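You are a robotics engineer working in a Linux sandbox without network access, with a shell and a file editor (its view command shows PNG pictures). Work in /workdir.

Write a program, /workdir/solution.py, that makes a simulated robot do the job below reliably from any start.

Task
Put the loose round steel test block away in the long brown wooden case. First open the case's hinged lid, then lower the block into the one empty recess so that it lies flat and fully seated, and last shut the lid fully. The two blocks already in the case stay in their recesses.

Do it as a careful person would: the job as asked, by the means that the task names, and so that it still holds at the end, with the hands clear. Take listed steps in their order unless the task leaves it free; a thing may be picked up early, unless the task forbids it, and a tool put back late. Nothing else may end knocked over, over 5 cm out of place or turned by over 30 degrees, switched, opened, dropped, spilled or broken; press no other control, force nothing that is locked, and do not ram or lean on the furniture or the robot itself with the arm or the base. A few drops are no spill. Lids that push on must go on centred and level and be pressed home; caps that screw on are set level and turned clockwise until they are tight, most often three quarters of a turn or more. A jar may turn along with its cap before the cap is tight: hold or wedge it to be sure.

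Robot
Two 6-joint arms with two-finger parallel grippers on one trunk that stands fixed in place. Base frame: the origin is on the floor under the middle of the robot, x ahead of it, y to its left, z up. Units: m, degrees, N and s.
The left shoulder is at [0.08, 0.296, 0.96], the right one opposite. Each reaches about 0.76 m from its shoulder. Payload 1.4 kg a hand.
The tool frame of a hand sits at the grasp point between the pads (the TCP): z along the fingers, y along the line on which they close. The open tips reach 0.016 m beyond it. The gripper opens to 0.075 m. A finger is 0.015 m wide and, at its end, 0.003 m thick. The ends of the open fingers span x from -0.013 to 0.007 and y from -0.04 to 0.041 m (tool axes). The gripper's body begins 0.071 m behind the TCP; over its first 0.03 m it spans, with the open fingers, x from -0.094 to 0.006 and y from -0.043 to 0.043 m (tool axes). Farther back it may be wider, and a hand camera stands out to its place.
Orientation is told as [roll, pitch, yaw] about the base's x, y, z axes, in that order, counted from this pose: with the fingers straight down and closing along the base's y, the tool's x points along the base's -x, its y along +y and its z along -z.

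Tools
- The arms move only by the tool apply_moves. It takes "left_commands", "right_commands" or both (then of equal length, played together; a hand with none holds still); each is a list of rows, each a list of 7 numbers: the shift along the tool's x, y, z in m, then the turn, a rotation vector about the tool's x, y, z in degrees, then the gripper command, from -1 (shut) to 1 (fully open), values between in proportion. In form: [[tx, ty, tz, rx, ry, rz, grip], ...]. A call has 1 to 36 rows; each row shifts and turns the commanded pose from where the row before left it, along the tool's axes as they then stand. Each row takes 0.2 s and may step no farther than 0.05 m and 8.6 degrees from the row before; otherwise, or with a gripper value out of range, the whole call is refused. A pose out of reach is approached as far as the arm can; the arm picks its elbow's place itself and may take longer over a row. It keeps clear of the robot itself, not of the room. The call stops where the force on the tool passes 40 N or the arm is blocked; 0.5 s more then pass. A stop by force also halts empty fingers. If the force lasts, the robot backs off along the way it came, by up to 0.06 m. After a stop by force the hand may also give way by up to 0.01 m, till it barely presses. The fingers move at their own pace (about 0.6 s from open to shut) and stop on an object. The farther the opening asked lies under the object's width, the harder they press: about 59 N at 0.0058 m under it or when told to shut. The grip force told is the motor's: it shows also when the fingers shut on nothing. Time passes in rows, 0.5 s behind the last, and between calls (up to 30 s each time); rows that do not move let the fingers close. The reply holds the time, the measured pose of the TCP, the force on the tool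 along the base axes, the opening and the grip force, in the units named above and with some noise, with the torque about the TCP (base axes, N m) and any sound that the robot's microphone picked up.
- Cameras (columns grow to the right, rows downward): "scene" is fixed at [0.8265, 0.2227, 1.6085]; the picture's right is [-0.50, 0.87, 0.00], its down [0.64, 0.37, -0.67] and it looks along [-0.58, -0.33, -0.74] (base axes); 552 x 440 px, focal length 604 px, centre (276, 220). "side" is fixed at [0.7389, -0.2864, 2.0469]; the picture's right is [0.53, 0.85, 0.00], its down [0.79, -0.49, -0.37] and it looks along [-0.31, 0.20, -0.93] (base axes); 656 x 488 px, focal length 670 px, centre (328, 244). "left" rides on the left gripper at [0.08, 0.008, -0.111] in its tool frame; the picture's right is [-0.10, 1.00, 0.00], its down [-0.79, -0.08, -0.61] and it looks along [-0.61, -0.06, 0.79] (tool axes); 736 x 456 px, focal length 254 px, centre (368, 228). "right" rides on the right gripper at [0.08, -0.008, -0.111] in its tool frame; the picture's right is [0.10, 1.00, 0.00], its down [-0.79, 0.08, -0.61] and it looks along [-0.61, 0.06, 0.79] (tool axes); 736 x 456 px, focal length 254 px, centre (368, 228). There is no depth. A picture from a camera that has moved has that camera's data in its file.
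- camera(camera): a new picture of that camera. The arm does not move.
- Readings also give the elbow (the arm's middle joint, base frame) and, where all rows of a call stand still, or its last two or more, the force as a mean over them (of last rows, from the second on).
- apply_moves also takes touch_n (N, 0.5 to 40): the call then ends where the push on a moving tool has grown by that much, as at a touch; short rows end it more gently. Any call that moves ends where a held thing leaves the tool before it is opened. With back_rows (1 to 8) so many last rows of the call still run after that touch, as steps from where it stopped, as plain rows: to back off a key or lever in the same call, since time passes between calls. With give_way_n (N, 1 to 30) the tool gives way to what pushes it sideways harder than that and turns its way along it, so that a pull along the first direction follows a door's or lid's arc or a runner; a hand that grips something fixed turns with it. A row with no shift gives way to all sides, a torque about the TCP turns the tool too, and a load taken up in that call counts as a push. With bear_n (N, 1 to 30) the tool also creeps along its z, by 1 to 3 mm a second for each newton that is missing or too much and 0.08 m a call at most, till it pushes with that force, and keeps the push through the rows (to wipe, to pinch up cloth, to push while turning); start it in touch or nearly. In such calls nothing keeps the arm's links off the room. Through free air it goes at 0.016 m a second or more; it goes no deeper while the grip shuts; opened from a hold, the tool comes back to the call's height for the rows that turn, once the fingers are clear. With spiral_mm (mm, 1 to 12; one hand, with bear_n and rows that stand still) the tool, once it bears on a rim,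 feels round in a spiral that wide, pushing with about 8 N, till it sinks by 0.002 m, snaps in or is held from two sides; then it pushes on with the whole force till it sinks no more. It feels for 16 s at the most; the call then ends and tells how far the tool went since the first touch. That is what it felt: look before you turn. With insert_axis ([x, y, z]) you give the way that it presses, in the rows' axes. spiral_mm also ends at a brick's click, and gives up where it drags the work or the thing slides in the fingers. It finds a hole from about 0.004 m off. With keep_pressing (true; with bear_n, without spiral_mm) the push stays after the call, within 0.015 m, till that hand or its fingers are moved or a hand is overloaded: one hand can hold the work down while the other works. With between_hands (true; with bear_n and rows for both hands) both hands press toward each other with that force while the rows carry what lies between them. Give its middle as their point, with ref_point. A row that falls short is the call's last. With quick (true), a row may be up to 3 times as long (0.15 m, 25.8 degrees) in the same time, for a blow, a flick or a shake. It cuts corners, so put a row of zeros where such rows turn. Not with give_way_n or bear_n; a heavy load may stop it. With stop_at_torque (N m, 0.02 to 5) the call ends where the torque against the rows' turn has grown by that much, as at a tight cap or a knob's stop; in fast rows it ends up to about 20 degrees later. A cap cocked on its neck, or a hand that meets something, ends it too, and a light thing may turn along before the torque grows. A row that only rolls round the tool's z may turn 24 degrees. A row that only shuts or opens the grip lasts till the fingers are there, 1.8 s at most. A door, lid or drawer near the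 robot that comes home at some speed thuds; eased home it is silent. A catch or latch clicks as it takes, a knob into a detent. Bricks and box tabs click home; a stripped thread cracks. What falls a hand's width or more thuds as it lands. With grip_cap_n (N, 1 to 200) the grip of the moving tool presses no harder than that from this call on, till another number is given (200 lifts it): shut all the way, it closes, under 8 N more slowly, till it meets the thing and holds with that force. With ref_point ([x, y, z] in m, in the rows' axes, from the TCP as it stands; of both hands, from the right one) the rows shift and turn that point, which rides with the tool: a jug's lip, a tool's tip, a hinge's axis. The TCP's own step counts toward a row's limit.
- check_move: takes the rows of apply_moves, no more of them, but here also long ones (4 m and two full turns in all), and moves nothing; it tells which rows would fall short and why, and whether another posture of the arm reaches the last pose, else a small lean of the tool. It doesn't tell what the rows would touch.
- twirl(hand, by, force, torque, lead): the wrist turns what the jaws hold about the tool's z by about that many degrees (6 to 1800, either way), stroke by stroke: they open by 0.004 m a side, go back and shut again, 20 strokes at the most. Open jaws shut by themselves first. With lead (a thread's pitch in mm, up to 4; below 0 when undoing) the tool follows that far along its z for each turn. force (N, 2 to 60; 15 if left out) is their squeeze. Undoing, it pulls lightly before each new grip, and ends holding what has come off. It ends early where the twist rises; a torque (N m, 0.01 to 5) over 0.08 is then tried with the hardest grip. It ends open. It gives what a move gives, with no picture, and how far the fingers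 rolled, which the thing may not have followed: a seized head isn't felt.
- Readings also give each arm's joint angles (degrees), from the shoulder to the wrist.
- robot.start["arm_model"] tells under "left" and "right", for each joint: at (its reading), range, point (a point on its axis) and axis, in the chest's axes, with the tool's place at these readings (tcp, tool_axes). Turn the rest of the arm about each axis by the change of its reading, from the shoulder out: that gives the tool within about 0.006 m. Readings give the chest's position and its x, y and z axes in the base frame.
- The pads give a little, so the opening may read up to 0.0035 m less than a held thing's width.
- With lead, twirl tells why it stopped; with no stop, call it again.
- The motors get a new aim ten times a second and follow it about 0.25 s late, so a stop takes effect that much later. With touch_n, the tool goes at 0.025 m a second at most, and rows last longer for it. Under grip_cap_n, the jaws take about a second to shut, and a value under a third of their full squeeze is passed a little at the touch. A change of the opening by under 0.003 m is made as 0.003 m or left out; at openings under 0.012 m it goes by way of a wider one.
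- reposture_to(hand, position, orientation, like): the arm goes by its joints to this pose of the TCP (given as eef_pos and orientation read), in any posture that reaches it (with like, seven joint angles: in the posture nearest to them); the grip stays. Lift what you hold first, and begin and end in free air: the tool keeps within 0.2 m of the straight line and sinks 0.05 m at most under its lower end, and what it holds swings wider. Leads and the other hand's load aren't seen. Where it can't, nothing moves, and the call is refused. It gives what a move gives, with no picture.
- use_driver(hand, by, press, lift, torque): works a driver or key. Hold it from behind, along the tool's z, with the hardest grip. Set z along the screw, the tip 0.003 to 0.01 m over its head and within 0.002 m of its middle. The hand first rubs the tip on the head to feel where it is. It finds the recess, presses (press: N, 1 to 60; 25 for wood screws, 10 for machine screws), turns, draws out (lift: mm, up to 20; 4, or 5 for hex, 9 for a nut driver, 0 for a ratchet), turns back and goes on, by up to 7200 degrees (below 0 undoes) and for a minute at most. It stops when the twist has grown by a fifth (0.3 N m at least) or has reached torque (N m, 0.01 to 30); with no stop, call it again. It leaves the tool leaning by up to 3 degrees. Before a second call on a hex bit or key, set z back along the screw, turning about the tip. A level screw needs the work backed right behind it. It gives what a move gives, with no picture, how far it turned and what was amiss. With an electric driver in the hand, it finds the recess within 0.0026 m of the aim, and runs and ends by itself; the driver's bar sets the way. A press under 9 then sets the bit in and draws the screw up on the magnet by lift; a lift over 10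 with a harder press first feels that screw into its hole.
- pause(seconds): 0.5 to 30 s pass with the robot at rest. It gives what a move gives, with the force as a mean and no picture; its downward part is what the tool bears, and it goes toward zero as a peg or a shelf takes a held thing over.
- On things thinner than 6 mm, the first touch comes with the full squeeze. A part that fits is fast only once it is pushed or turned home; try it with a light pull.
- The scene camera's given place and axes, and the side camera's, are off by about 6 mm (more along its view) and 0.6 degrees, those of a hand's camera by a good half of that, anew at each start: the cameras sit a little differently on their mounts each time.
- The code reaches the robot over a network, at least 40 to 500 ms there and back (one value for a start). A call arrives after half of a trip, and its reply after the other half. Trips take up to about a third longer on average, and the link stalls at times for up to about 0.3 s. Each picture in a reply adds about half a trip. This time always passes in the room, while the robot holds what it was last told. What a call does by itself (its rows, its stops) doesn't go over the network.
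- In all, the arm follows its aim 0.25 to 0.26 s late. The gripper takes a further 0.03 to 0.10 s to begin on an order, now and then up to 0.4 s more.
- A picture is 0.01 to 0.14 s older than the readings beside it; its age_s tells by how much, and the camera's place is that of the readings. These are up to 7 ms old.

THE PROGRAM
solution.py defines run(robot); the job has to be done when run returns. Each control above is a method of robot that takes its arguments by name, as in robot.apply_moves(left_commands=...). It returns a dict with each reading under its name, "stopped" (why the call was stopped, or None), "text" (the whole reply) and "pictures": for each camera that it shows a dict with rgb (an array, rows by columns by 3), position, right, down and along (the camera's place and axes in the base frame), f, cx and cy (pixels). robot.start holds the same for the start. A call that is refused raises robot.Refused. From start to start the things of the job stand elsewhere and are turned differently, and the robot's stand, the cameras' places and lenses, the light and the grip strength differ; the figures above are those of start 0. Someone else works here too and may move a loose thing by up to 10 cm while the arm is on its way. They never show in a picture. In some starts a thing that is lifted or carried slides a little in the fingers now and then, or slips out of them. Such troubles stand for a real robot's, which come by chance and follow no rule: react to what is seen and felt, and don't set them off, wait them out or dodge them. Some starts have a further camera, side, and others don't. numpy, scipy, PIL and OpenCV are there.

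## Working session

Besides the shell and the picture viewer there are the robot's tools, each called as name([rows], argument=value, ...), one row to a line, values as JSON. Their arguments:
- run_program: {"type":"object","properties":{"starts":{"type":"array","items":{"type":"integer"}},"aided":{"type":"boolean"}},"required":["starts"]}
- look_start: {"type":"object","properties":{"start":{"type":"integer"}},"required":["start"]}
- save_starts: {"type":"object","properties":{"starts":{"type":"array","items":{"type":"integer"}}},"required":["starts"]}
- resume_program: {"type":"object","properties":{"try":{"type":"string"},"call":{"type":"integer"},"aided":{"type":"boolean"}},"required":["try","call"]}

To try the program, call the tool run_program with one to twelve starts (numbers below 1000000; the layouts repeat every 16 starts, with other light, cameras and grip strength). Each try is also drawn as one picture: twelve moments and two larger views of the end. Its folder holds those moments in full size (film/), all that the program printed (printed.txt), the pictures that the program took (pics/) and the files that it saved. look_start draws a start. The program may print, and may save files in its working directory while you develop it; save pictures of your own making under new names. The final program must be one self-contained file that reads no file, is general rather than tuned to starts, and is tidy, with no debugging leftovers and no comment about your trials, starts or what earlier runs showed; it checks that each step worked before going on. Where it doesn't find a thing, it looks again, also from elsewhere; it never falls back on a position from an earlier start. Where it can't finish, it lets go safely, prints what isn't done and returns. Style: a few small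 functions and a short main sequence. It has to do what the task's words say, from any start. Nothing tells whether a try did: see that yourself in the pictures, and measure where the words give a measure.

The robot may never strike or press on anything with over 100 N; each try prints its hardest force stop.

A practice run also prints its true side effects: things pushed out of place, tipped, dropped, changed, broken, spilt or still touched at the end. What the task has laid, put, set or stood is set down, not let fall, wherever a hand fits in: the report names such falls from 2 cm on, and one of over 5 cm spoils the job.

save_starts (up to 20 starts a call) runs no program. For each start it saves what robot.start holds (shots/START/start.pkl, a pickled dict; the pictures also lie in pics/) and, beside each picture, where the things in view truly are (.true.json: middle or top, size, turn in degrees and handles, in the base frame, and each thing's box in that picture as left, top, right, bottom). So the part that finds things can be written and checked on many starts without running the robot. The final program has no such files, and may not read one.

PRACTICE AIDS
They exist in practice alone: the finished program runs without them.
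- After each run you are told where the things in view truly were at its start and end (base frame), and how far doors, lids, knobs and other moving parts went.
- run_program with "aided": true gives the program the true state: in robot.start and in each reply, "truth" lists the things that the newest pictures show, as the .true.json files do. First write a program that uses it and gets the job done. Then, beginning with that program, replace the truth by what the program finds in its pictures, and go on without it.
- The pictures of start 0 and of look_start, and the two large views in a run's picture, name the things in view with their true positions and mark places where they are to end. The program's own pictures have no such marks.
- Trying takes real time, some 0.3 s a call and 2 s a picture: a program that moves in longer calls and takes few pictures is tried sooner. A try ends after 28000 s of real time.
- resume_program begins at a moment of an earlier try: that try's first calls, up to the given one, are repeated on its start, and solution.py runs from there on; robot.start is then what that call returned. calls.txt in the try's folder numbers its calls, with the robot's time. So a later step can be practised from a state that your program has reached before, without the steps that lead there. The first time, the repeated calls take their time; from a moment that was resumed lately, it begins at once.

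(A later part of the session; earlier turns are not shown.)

```bash
cd /workdir; mkdir -p my; python3 -c "
from PIL import Image, ImageDraw
for cam in ['scene','side','right','left']:
  ims=[Image.open(f'shots/{s}/pics/000_{cam}.png') for s in range(16)]
  print([i.size for i in ims])
  W,H=480,360
  M=Image.new('RGB',(W*4,H*4))
  for s,i in enumerate(ims):
    i=i.copy(); i.thumbnail((W,H)); ImageDraw.Draw(i).text((5,5),str(s),fill=(255,0,0))
    M.paste(i,((s%4)*W,(s//4)*H))
  M.save(f'my/all_{cam}.png')
"; for s in $(seq 0 15); do cat shots/$s/pics/000_scene.json; echo; done;  for s in $(seq 0 15); do cat shots/$s/pics/000_side.json; echo; done; for s in $(seq 0 15); do cat shots/$s/pics/000_right.json; echo; done
```

```text
[(552, 440), (552, 440), (552, 440), (552, 440), (552, 440), (552, 440), (552, 440), (552, 440), (552, 440), (552, 440), (552, 440), (552, 440), (552, 440), (552, 440), (552, 440), (552, 440)]
[(656, 488), (656, 488), (656, 488), (656, 488), (656, 488), (656, 488), (656, 488), (656, 488), (656, 488), (656, 488), (656, 488), (656, 488), (656, 488), (656, 488), (656, 488), (656, 488)]
[(736, 456), (736, 456), (736, 456), (736, 456), (736, 456), (736, 456), (736, 456), (736, 456), (736, 456), (736, 456), (736, 456), (736, 456), (736, 456), (736, 456), (736, 456), (736, 456)]
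[(736, 456), (736, 456), (736, 456), (736, 456), (736, 456), (736, 456), (736, 456), (736, 456), (736, 456), (736, 456), (736, 456), (736, 456), (736, 456), (736, 456), (736, 456), (736, 456)]
{"position": [0.8265, 0.2227, 1.6085], "right": [-0.4989, 0.8667, 0.0], "down": [0.6448, 0.3712, -0.6681], "along": [-0.579, -0.3333, -0.7441], "f": 604.4, "cx": 276.0, "cy": 220.0, "age_s": 0.088}
{"position": [0.7247, -0.8077, 1.7147], "right": [0.9433, 0.332, 0.0], "down": [0.2316, -0.6581, -0.7165], "along": [-0.2379, 0.6758, -0.6976], "f": 604.4, "cx": 276.0, "cy": 220.0, "age_s": 0.114}
{"position": [0.9751, -0.1365, 1.5207], "right": [0.2439, 0.9698, 0.0], "down": [0.6827, -0.1717, -0.7103], "along": [-0.6888, 0.1732, -0.7039], "f": 604.4, "cx": 276.0, "cy": 220.0, "age_s": 0.028}
{"position": [0.7732, 0.0852, 1.5979], "right": [-0.3373, 0.9414, 0.0], "down": [0.77, 0.2759, -0.5753], "along": [-0.5415, -0.194, -0.818], "f": 604.4, "cx": 276.0, "cy": 220.0, "age_s": 0.042}
{"position": [0.7833, -0.2568, 1.6487], "right": [0.6953, 0.7187, 0.0], "down": [0.5954, -0.576, -0.5601], "along": [-0.4025, 0.3894, -0.8284], "f": 604.4, "cx": 276.0, "cy": 220.0, "age_s": 0.112}
{"position": [0.9139, -0.1548, 1.6208], "right": [0.389, 0.9212, 0.0], "down": [0.7994, -0.3376, -0.4971], "along": [-0.4579, 0.1934, -0.8677], "f": 560.6, "cx": 276.0, "cy": 220.0, "age_s": 0.036}
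{"position": [0.8501, -0.7764, 1.7511], "right": [0.8992, 0.4376, 0.0], "down": [0.3167, -0.6508, -0.6901], "along": [-0.302, 0.6205, -0.7237], "f": 604.4, "cx": 276.0, "cy": 220.0, "age_s": 0.071}
{"position": [0.873, -0.2054, 1.6324], "right": [0.1577, 0.9875, 0.0], "down": [0.7855, -0.1254, -0.606], "along": [-0.5985, 0.0956, -0.7954], "f": 604.4, "cx": 276.0, "cy": 220.0, "age_s": 0.04}
{"position": [0.7085, -0.9524, 1.5553], "right": [0.9572, 0.2893, 0.0], "down": [0.16, -0.5293, -0.8332], "along": [-0.2411, 0.7976, -0.553], "f": 604.4, "cx": 276.0, "cy": 220.0, "age_s": 0.1}
{"position": [0.9253, -0.2731, 1.5177], "right": [0.3414, 0.9399, 0.0], "down": [0.6999, -0.2542, -0.6675], "along": [-0.6274, 0.2279, -0.7446], "f": 517.1, "cx": 276.0, "cy": 220.0, "age_s": 0.108}
{"position": [0.7574, -0.5873, 1.4231], "right": [0.8642, 0.5032, 0.0], "down": [0.331, -0.5685, -0.7531], "along": [-0.379, 0.6508, -0.6579], "f": 566.2, "cx": 276.0, "cy": 220.0, "age_s": 0.084}
{"position": [0.3516, -0.5609, 1.5781], "right": [0.9993, -0.0362, 0.0], "down": [-0.0264, -0.7297, -0.6833], "along": [0.0247, 0.6828, -0.7302], "f": 604.4, "cx": 276.0, "cy": 220.0, "age_s": 0.039}
{"position": [0.9187, -0.4149, 1.402], "right": [0.609, 0.7932, 0.0], "down": [0.5004, -0.3842, -0.7759], "along": [-0.6154, 0.4725, -0.6309], "f": 546.2, "cx": 276.0, "cy": 220.0, "age_s": 0.046}
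{"position": [0.8477, -0.1115, 1.6258], "right": [0.1716, 0.9852, 0.0], "down": [0.8362, -0.1456, -0.5288], "along": [-0.521, 0.0907, -0.8487], "f": 528.1, "cx": 276.0, "cy": 220.0, "age_s": 0.028}
{"position": [0.622, -0.4068, 1.5615], "right": [0.8433, 0.5375, 0.0], "down": [0.431, -0.6762, -0.5975], "along": [-0.3212, 0.5039, -0.8018], "f": 555.5, "cx": 276.0, "cy": 220.0, "age_s": 0.049}
{"position": [0.7726, -0.5905, 1.3939], "right": [0.8199, 0.5725, 0.0], "down": [0.331, -0.4741, -0.8159], "along": [-0.4671, 0.669, -0.5782], "f": 604.4, "cx": 276.0, "cy": 220.0, "age_s": 0.089}
{"position": [0.7389, -0.2864, 2.0469], "right": [0.5304, 0.8478, 0.0], "down": [0.7878, -0.4929, -0.3695], "along": [-0.3132, 0.196, -0.9292], "f": 670.4, "cx": 328.0, "cy": 244.0, "age_s": 0.096}
{"position": [0.3659, -0.0402, 1.8038], "right": [-0.0002, -1.0, -0.0031], "down": [-1.0, 0.0002, -0.0024], "along": [0.0024, 0.0031, -1.0], "f": 552.5, "cx": 328.0, "cy": 244.0, "age_s": 0.062}
{"position": [0.5485, 0.1778, 2.0696], "right": [-0.8368, 0.5475, 0.0], "down": [0.5368, 0.8204, -0.1967], "along": [-0.1077, -0.1646, -0.9805], "f": 670.4, "cx": 328.0, "cy": 244.0, "age_s": 0.05}
{"position": [0.1377, 0.0413, 1.7178], "right": [-0.256, -0.9667, 0.0], "down": [-0.9239, 0.2446, -0.2944], "along": [0.2846, -0.0753, -0.9557], "f": 615.6, "cx": 328.0, "cy": 244.0, "age_s": 0.02}
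{"position": [0.0821, 0.0351, 1.7375], "right": [-0.134, -0.991, 0.0], "down": [-0.9171, 0.124, -0.379], "along": [0.3756, -0.0508, -0.9254], "f": 570.6, "cx": 328.0, "cy": 244.0, "age_s": 0.082}
{"position": [0.0212, -0.0117, 2.0332], "right": [0.0146, -0.9999, 0.0], "down": [-0.9213, -0.0135, -0.3885], "along": [0.3885, 0.0057, -0.9214], "f": 670.4, "cx": 328.0, "cy": 244.0, "age_s": 0.054}
{"position": [0.4984, 0.2781, 1.7944], "right": [-0.9551, 0.2962, 0.0], "down": [0.2732, 0.8809, -0.3864], "along": [-0.1145, -0.3691, -0.9223], "f": 670.4, "cx": 328.0, "cy": 244.0, "age_s": 0.113}
{"position": [0.1982, 0.0354, 1.8401], "right": [0.38, -0.925, 0.0], "down": [-0.9231, -0.3793, -0.0634], "along": [0.0586, 0.0241, -0.998], "f": 556.2, "cx": 328.0, "cy": 244.0, "age_s": 0.081}
{"position": [0.5362, 0.2942, 1.7605], "right": [-0.9104, 0.4137, 0.0], "down": [0.3745, 0.824, -0.4252], "along": [-0.1759, -0.3871, -0.9051], "f": 670.4, "cx": 328.0, "cy": 244.0, "age_s": 0.112}
{"position": [0.308, 0.0849, 1.7636], "right": [-0.9263, -0.3769, 0.0], "down": [-0.3679, 0.9042, -0.2168], "along": [0.0817, -0.2008, -0.9762], "f": 670.4, "cx": 328.0, "cy": 244.0, "age_s": 0.09}
{"position": [0.144, 0.0511, 1.7456], "right": [-0.074, -0.9973, 0.0], "down": [-0.9361, 0.0695, -0.3447], "along": [0.3437, -0.0255, -0.9387], "f": 670.4, "cx": 328.0, "cy": 244.0, "age_s": 0.071}
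{"position": [0.49, 0.1917, 1.6988], "right": [-0.7957, 0.6056, 0.0], "down": [0.581, 0.7634, -0.2823], "along": [-0.171, -0.2246, -0.9593], "f": 670.4, "cx": 328.0, "cy": 244.0, "age_s": 0.026}
{"position": [0.4753, -0.0785, 1.7673], "right": [0.5598, 0.8286, 0.0], "down": [0.8217, -0.5551, -0.1291], "along": [-0.107, 0.0723, -0.9916], "f": 614.2, "cx": 328.0, "cy": 244.0, "age_s": 0.018}
{"position": [0.3544, 0.2555, 1.7411], "right": [-0.9981, -0.0623, 0.0], "down": [-0.058, 0.9293, -0.3648], "along": [0.0227, -0.3641, -0.9311], "f": 670.4, "cx": 328.0, "cy": 244.0, "age_s": 0.04}
{"position": [0.4738, 0.18, 1.7292], "right": [-0.9685, 0.249, 0.0], "down": [0.242, 0.9416, -0.2341], "along": [-0.0583, -0.2267, -0.9722], "f": 670.4, "cx": 328.0, "cy": 244.0, "age_s": 0.051}
{"position": [0.6585, -0.1043, 1.7283], "right": [0.3663, 0.9305, 0.0], "down": [0.9012, -0.3548, -0.2488], "along": [-0.2315, 0.0911, -0.9686], "f": 670.4, "cx": 328.0, "cy": 244.0, "age_s": 0.087}
{"position": [0.2187, -0.2645, 1.1399], "right": [-0.0977, 0.9952, 0.006], "down": [0.7858, 0.0734, 0.6141], "along": [0.6106, 0.0648, -0.7893], "f": 253.5, "cx": 368.0, "cy": 228.0, "age_s": 0.03}
{"position": [0.2062, -0.179, 1.1404], "right": [-0.1011, 0.9949, 0.009], "down": [0.7849, 0.0742, 0.6151], "along": [0.6114, 0.0692, -0.7883], "f": 253.5, "cx": 368.0, "cy": 228.0, "age_s": 0.019}
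{"position": [0.1907, -0.2027, 1.1401], "right": [-0.1017, 0.9948, 0.006], "down": [0.7913, 0.0772, 0.6065], "along": [0.6029, 0.0664, -0.7951], "f": 253.5, "cx": 368.0, "cy": 228.0, "age_s": 0.033}
{"position": [0.1733, -0.1078, 1.1406], "right": [-0.1001, 0.9949, -0.0092], "down": [0.79, 0.0851, 0.6072], "along": [0.6048, 0.0535, -0.7946], "f": 253.5, "cx": 368.0, "cy": 228.0, "age_s": 0.047}
{"position": [0.3151, -0.3077, 0.9965], "right": [-0.1051, 0.9945, -0.0062], "down": [0.7939, 0.0876, 0.6018], "along": [0.599, 0.0583, -0.7987], "f": 253.5, "cx": 368.0, "cy": 228.0, "age_s": 0.033}
{"position": [0.1665, -0.1243, 1.14], "right": [-0.1007, 0.9949, 0.0021], "down": [0.7844, 0.0781, 0.6153], "along": [0.612, 0.0636, -0.7883], "f": 253.5, "cx": 368.0, "cy": 228.0, "age_s": 0.045}
{"position": [0.2164, -0.1596, 1.1401], "right": [-0.0986, 0.9951, 0.0084], "down": [0.788, 0.0729, 0.6113], "along": [0.6077, 0.0669, -0.7914], "f": 253.5, "cx": 368.0, "cy": 228.0, "age_s": 0.024}
{"position": [0.2024, -0.345, 1.1397], "right": [-0.1043, 0.9946, 0.0022], "down": [0.7859, 0.081, 0.6132], "along": [0.6096, 0.0657, -0.79], "f": 253.5, "cx": 368.0, "cy": 228.0, "age_s": 0.038}
{"position": [0.2031, -0.1841, 1.1399], "right": [-0.1012, 0.9949, -0.0006], "down": [0.784, 0.08, 0.6155], "along": [0.6125, 0.0618, -0.7881], "f": 253.5, "cx": 368.0, "cy": 228.0, "age_s": 0.035}
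{"position": [0.2125, -0.2718, 1.14], "right": [-0.0966, 0.9953, 0.0077], "down": [0.7849, 0.0715, 0.6153], "along": [0.6119, 0.0655, -0.7882], "f": 253.5, "cx": 368.0, "cy": 228.0, "age_s": 0.1}
{"position": [0.2065, -0.1769, 1.1403], "right": [-0.0994, 0.995, 0.0068], "down": [0.7869, 0.0745, 0.6125], "along": [0.6089, 0.0662, -0.7905], "f": 253.5, "cx": 368.0, "cy": 228.0, "age_s": 0.066}
{"position": [0.3149, -0.3087, 0.9959], "right": [-0.1003, 0.9949, 0.0098], "down": [0.7956, 0.0742, 0.6012], "along": [0.5974, 0.0681, -0.7991], "f": 253.5, "cx": 368.0, "cy": 228.0, "age_s": 0.035}
{"position": [0.169, -0.12, 1.1397], "right": [-0.1014, 0.9948, -0.0041], "down": [0.7858, 0.0826, 0.6129], "along": [0.6101, 0.0589, -0.7902], "f": 253.5, "cx": 368.0, "cy": 228.0, "age_s": 0.021}
{"position": [0.205, -0.1812, 1.1399], "right": [-0.1015, 0.9948, -0.0058], "down": [0.7859, 0.0838, 0.6126], "along": [0.6099, 0.0576, -0.7904], "f": 253.5, "cx": 368.0, "cy": 228.0, "age_s": 0.018}
{"position": [0.1689, -0.1201, 1.1396], "right": [-0.0999, 0.995, 0.0002], "down": [0.7829, 0.0784, 0.6172], "along": [0.614, 0.0618, -0.7869], "f": 253.5, "cx": 368.0, "cy": 228.0, "age_s": 0.051}
{"position": [0.1706, -0.1164, 1.1394], "right": [-0.1017, 0.9948, -0.0082], "down": [0.7853, 0.0853, 0.6133], "along": [0.6108, 0.056, -0.7898], "f": 253.5, "cx": 368.0, "cy": 228.0, "age_s": 0.112}
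```

View /workdir/my/all_scene.png

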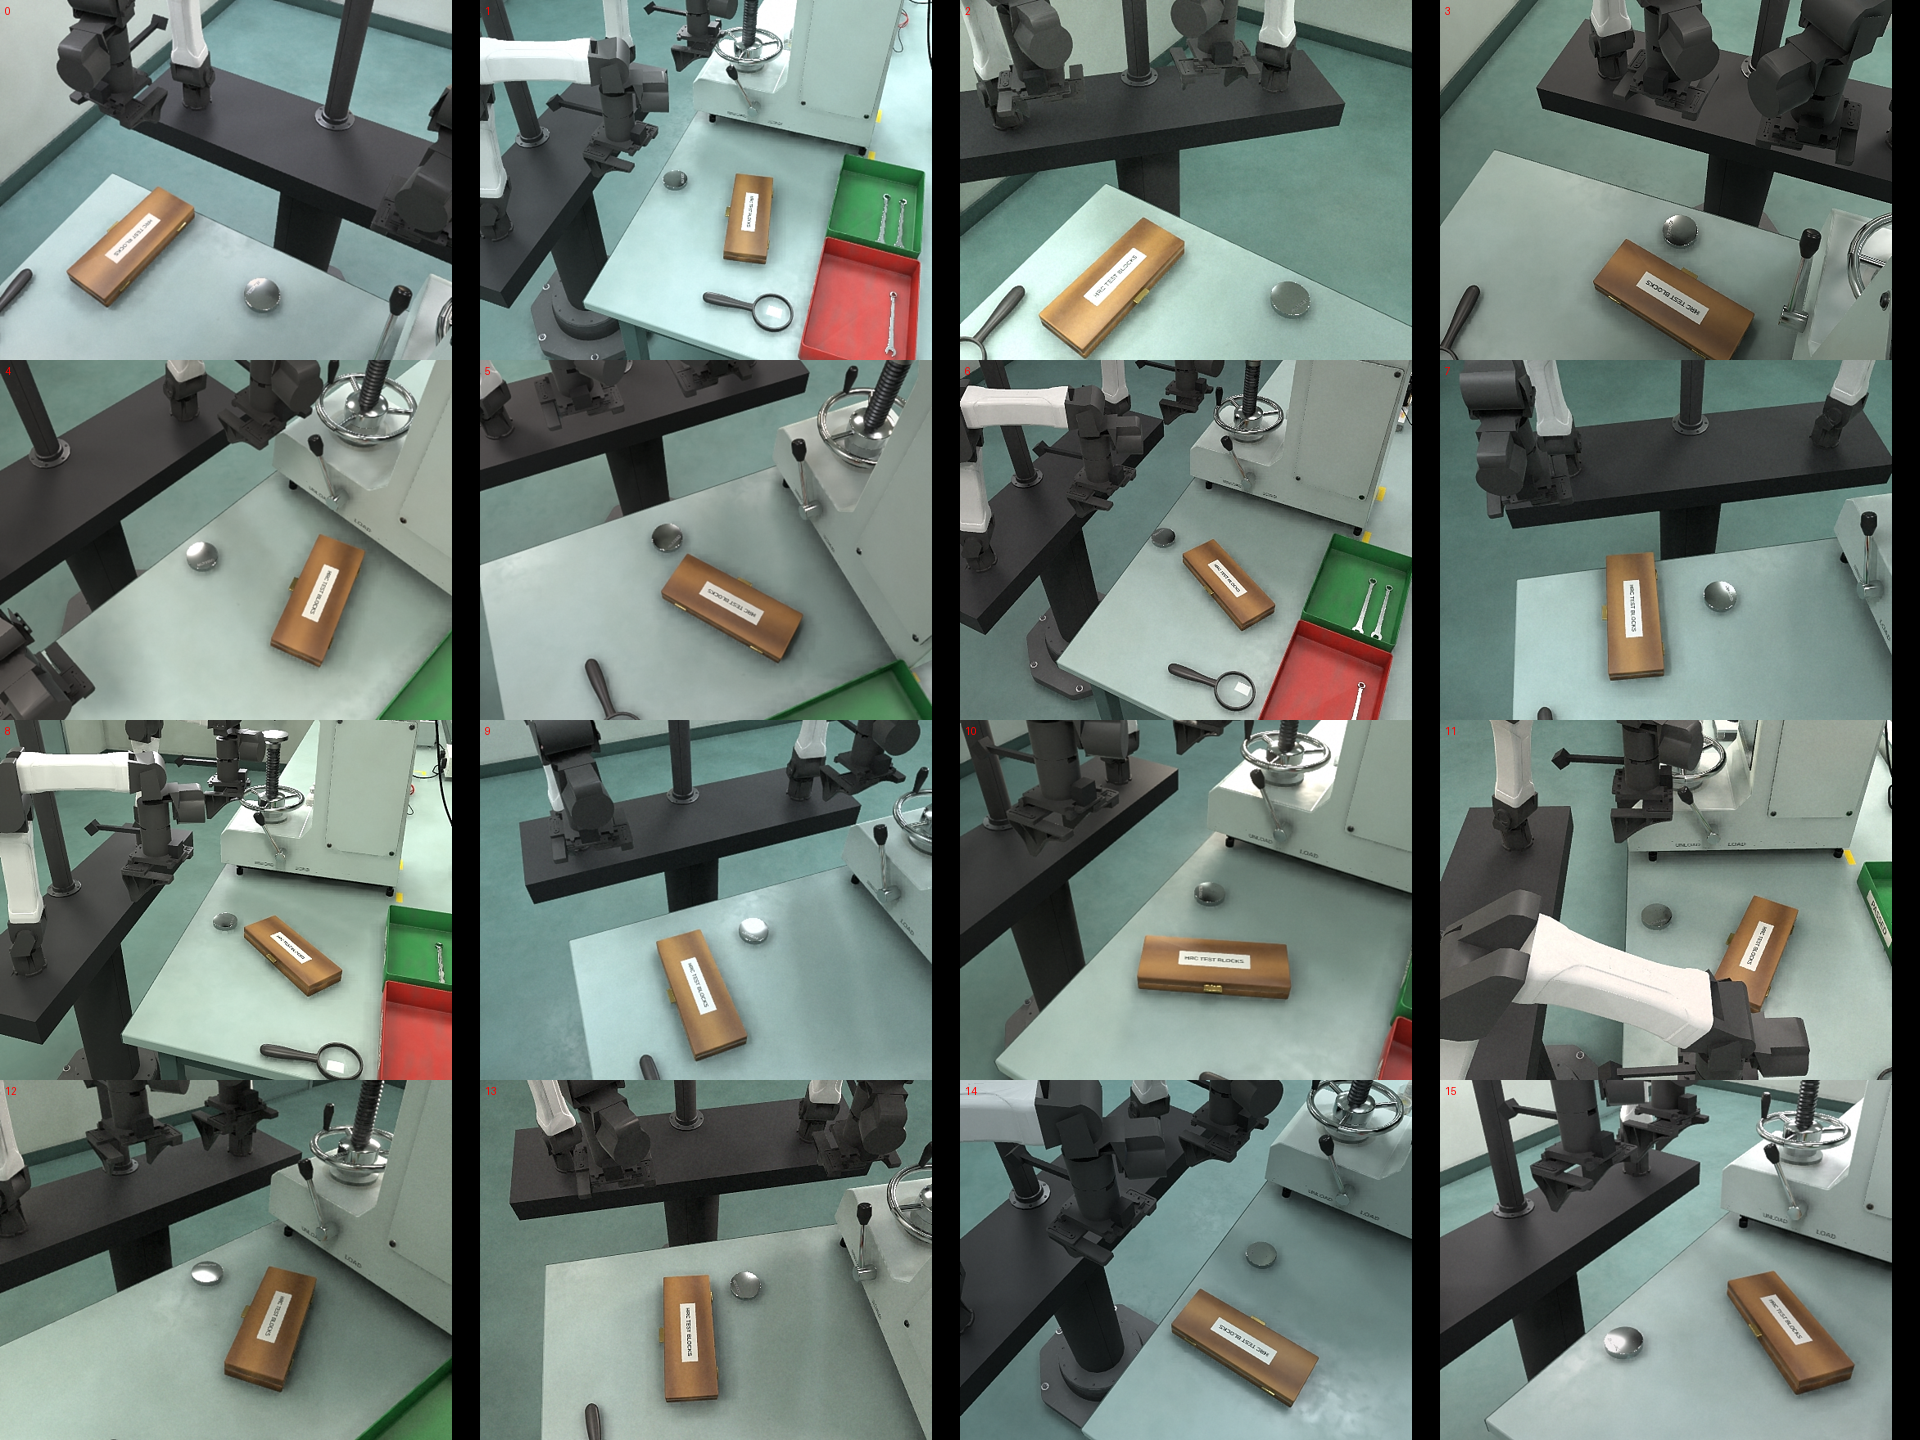

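View /workdir/my/all_side.png

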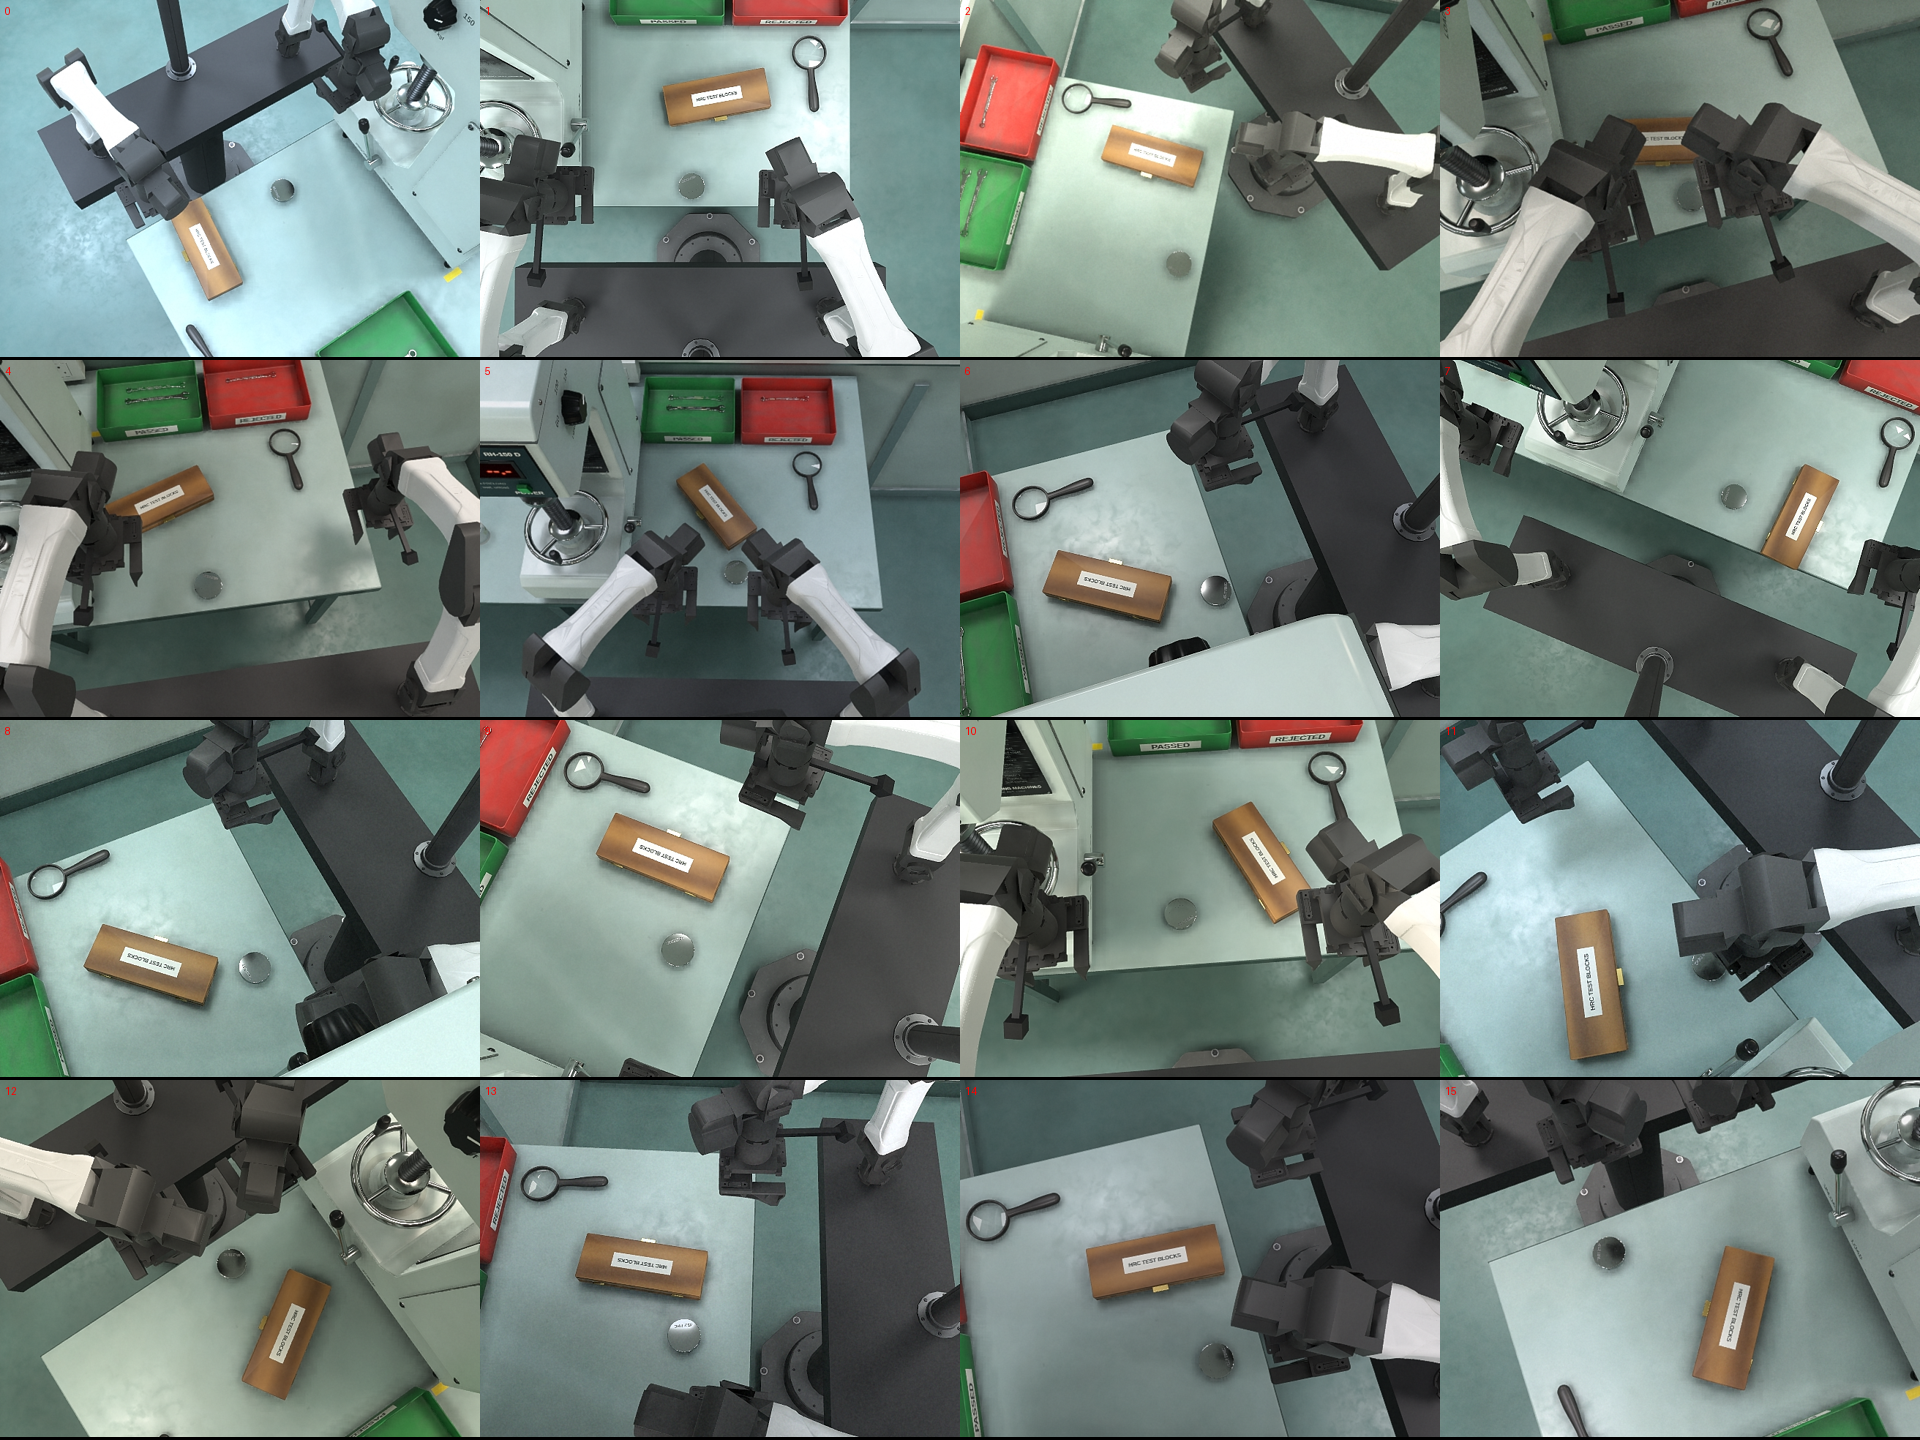

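View /workdir/my/all_right.png

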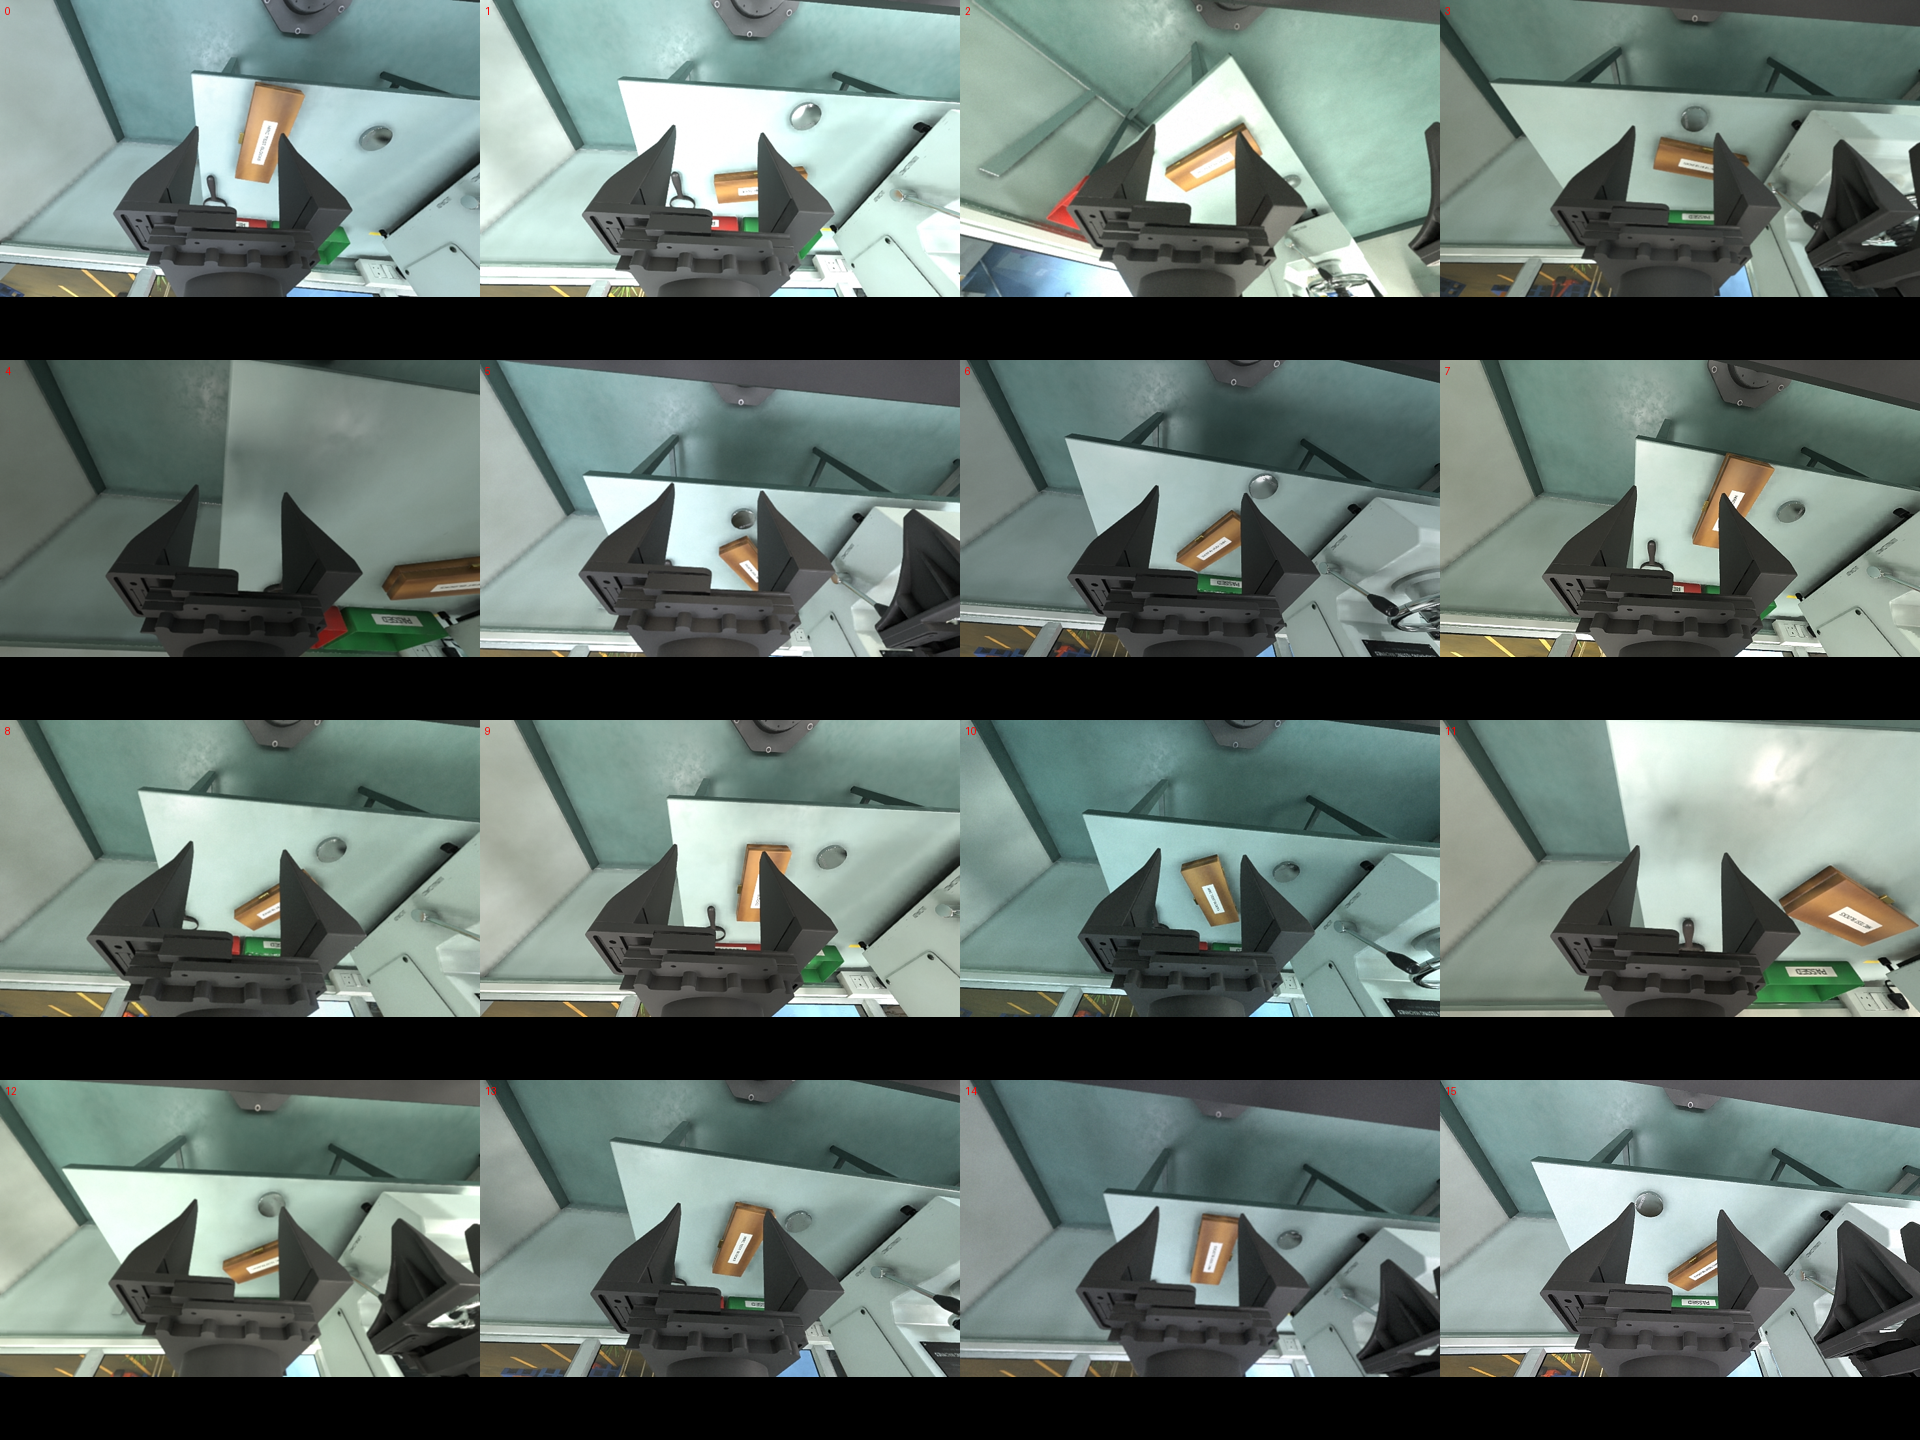

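```bash
cd /workdir; python3 -c "
from PIL import Image
import json
tiles=[]
for s,cam in [(10,'scene'),(15,'scene'),(2,'scene'),(11,'side'),(11,'right'),(4,'right')]:
    t=json.load(open(f'shots/{s}/pics/000_{cam}.true.json'))['things']
    b=[o for o in t if o['name']=='block case lid'][0]['box']
    cx,cy=(b[0]+b[2])/2,(b[1]+b[3])/2
    im=Image.open(f'shots/{s}/pics/000_{cam}.png').crop((int(cx-105),int(cy-105),int(cx+105),int(cy+105))).resize((630,630),Image.BICUBIC)
    tiles.append(im)
M=Image.new('RGB',(1890,1260))
for i,t in enumerate(tiles): M.paste(t,((i%3)*630,(i//3)*630))
M.save('my/zoom.png')
"
```

```text
(no output)
```

View /workdir/my/zoom.png

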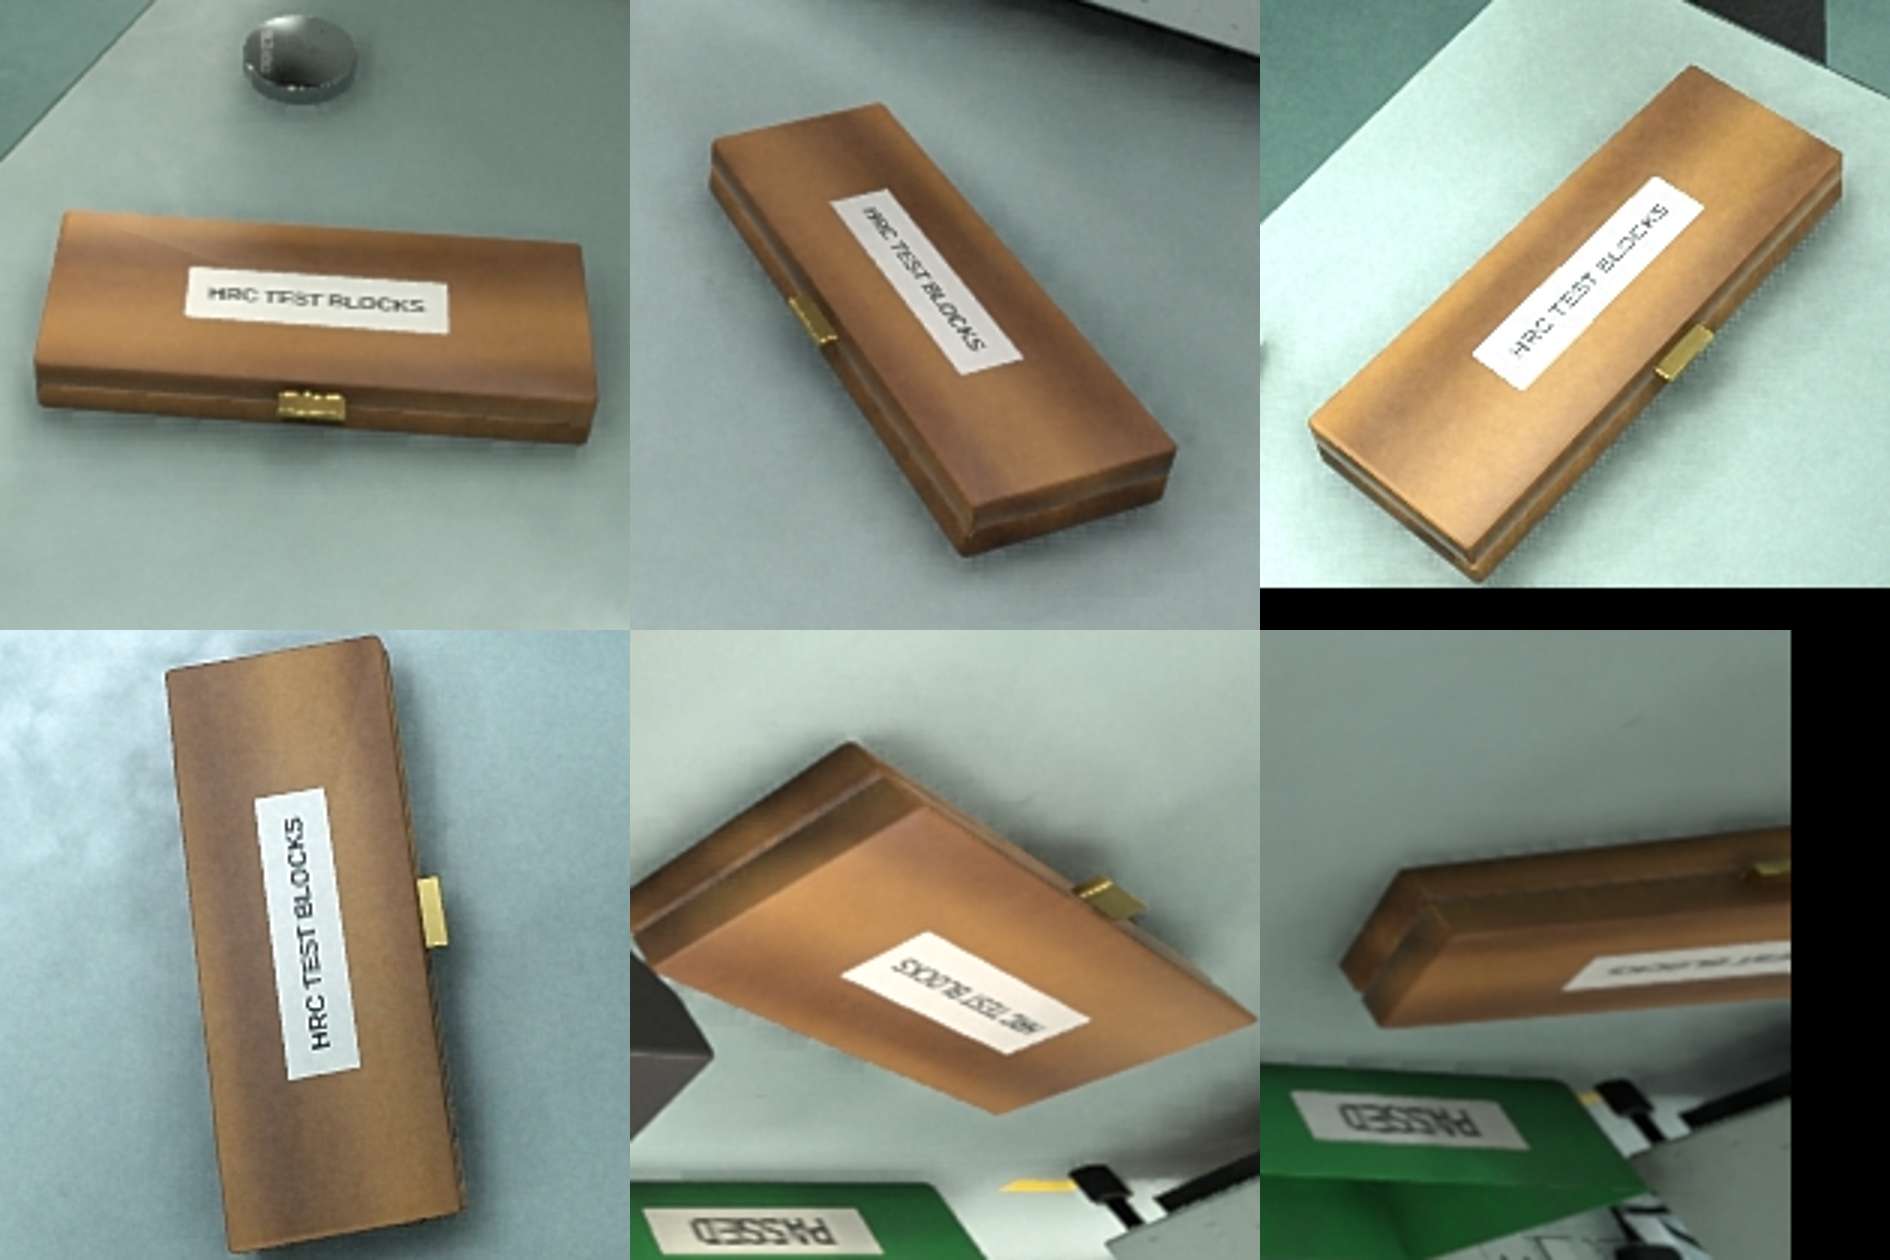

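```bash
mkdir -p /workdir/dev && cd /workdir/dev && cat > base.py <<'EOF'
import pickle
import numpy as np
from scipy.spatial.transform import Rotation as Rot

DOWN = np.diag([-1.0, 1.0, -1.0])
LOG = []
def rotv(v): return Rot.from_rotvec(np.radians(v)).as_matrix()
def rpy(o): return Rot.from_euler('xyz', o, degrees=True).as_matrix() @ DOWN
def log(tag, r):
    LOG.append((tag, r))
def dump():
    pickle.dump(LOG, open('log.pkl', 'wb'))
def pose(r, h): return np.array(r[h + '_eef_pos']), rpy(r[h + '_orientation'])
def rows_between(p0, R0, p1, R1, grip, step=0.03, turn=7.0):
    rv = Rot.from_matrix(R0.T @ R1).as_rotvec(degrees=True)
    n = int(max(1, np.ceil(np.linalg.norm(p1 - p0) / step), np.ceil(np.linalg.norm(rv) / turn)))
    rows = []
    for i in range(n):
        Ri = R0 @ rotv(rv * i / n)
        rows.append([*(Ri.T @ (p1 - p0) / n), *(rv / n), grip])
    return [[float(x) for x in r] for r in rows]
def thing(r, name):
    t = r['truth']
    t = t['things'] if isinstance(t, dict) else t
    return [o for o in t if o['name'] == name][0]
EOF
cat > e1.py <<'EOF'
def run(robot):
    r = robot.start
    log('start', r)
    print(type(r['truth']))
    c = thing(r, 'test block case')
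    C = np.array(c['centre']); yaw = c['yaw']
    Rc = rotv([0, 0, yaw]); u, v = Rc[:, 0], Rc[:, 1]
    h = 'right'
    p, R = pose(r, h)
    cmd = [p, R]
    def go(p1, R1, g, tag, **k):
        rows = rows_between(cmd[0], cmd[1], p1, R1, g)
        r = robot.apply_moves(right_commands=rows, **k)
        cmd[:] = [p1, R1]
        p, R = pose(r, h)
        print(tag, r['time'], r['stopped'], 'err', np.round((p - p1) * 1000, 1), np.round(Rot.from_matrix(R @ R1.T).as_rotvec(degrees=True), 1), r['right_ft_force'], list(r['pictures']))
        log(tag, r)
        return r
    Rt = rpy([0, 0, yaw + 90])
    tab = np.array([*C[:2], 0.822]) - 0.055 * v
    r = go(tab + [0, 0, 0.15], Rt, 1, 'a')
    print(r['text'])
    for i in range(3):
        r = go(cmd[0], Rt, 1, 'still')
    r = robot.camera(camera='right'); log('cam', r); print(r.keys())
    r = go(tab + [0, 0, 0.10], Rt, 1, 'b')
    r = go(tab + [0, 0, 0.06], Rt, 1, 'c')
    r = go(tab + [0, 0, 0.06], Rt, 0.3, 'd')
    r = go(tab + [0, 0, 0.06], Rt, -1, 'e')
    for d in ([1,0,0],[-1,0,0],[0,1,0],[0,-1,0],[0,0,1],[0,0,-1]):
        for i in range(4):
            r = go(cmd[0] + 0.002*np.array(d), Rt, -1, 'f%s'%d)
    r = robot.check_move(right_commands=[[0,0,-0.4,0,0,0,1]]); print(r['text'])
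    dump()
EOF
cat base.py e1.py > ../solution.py
```

```text
(no output)
```

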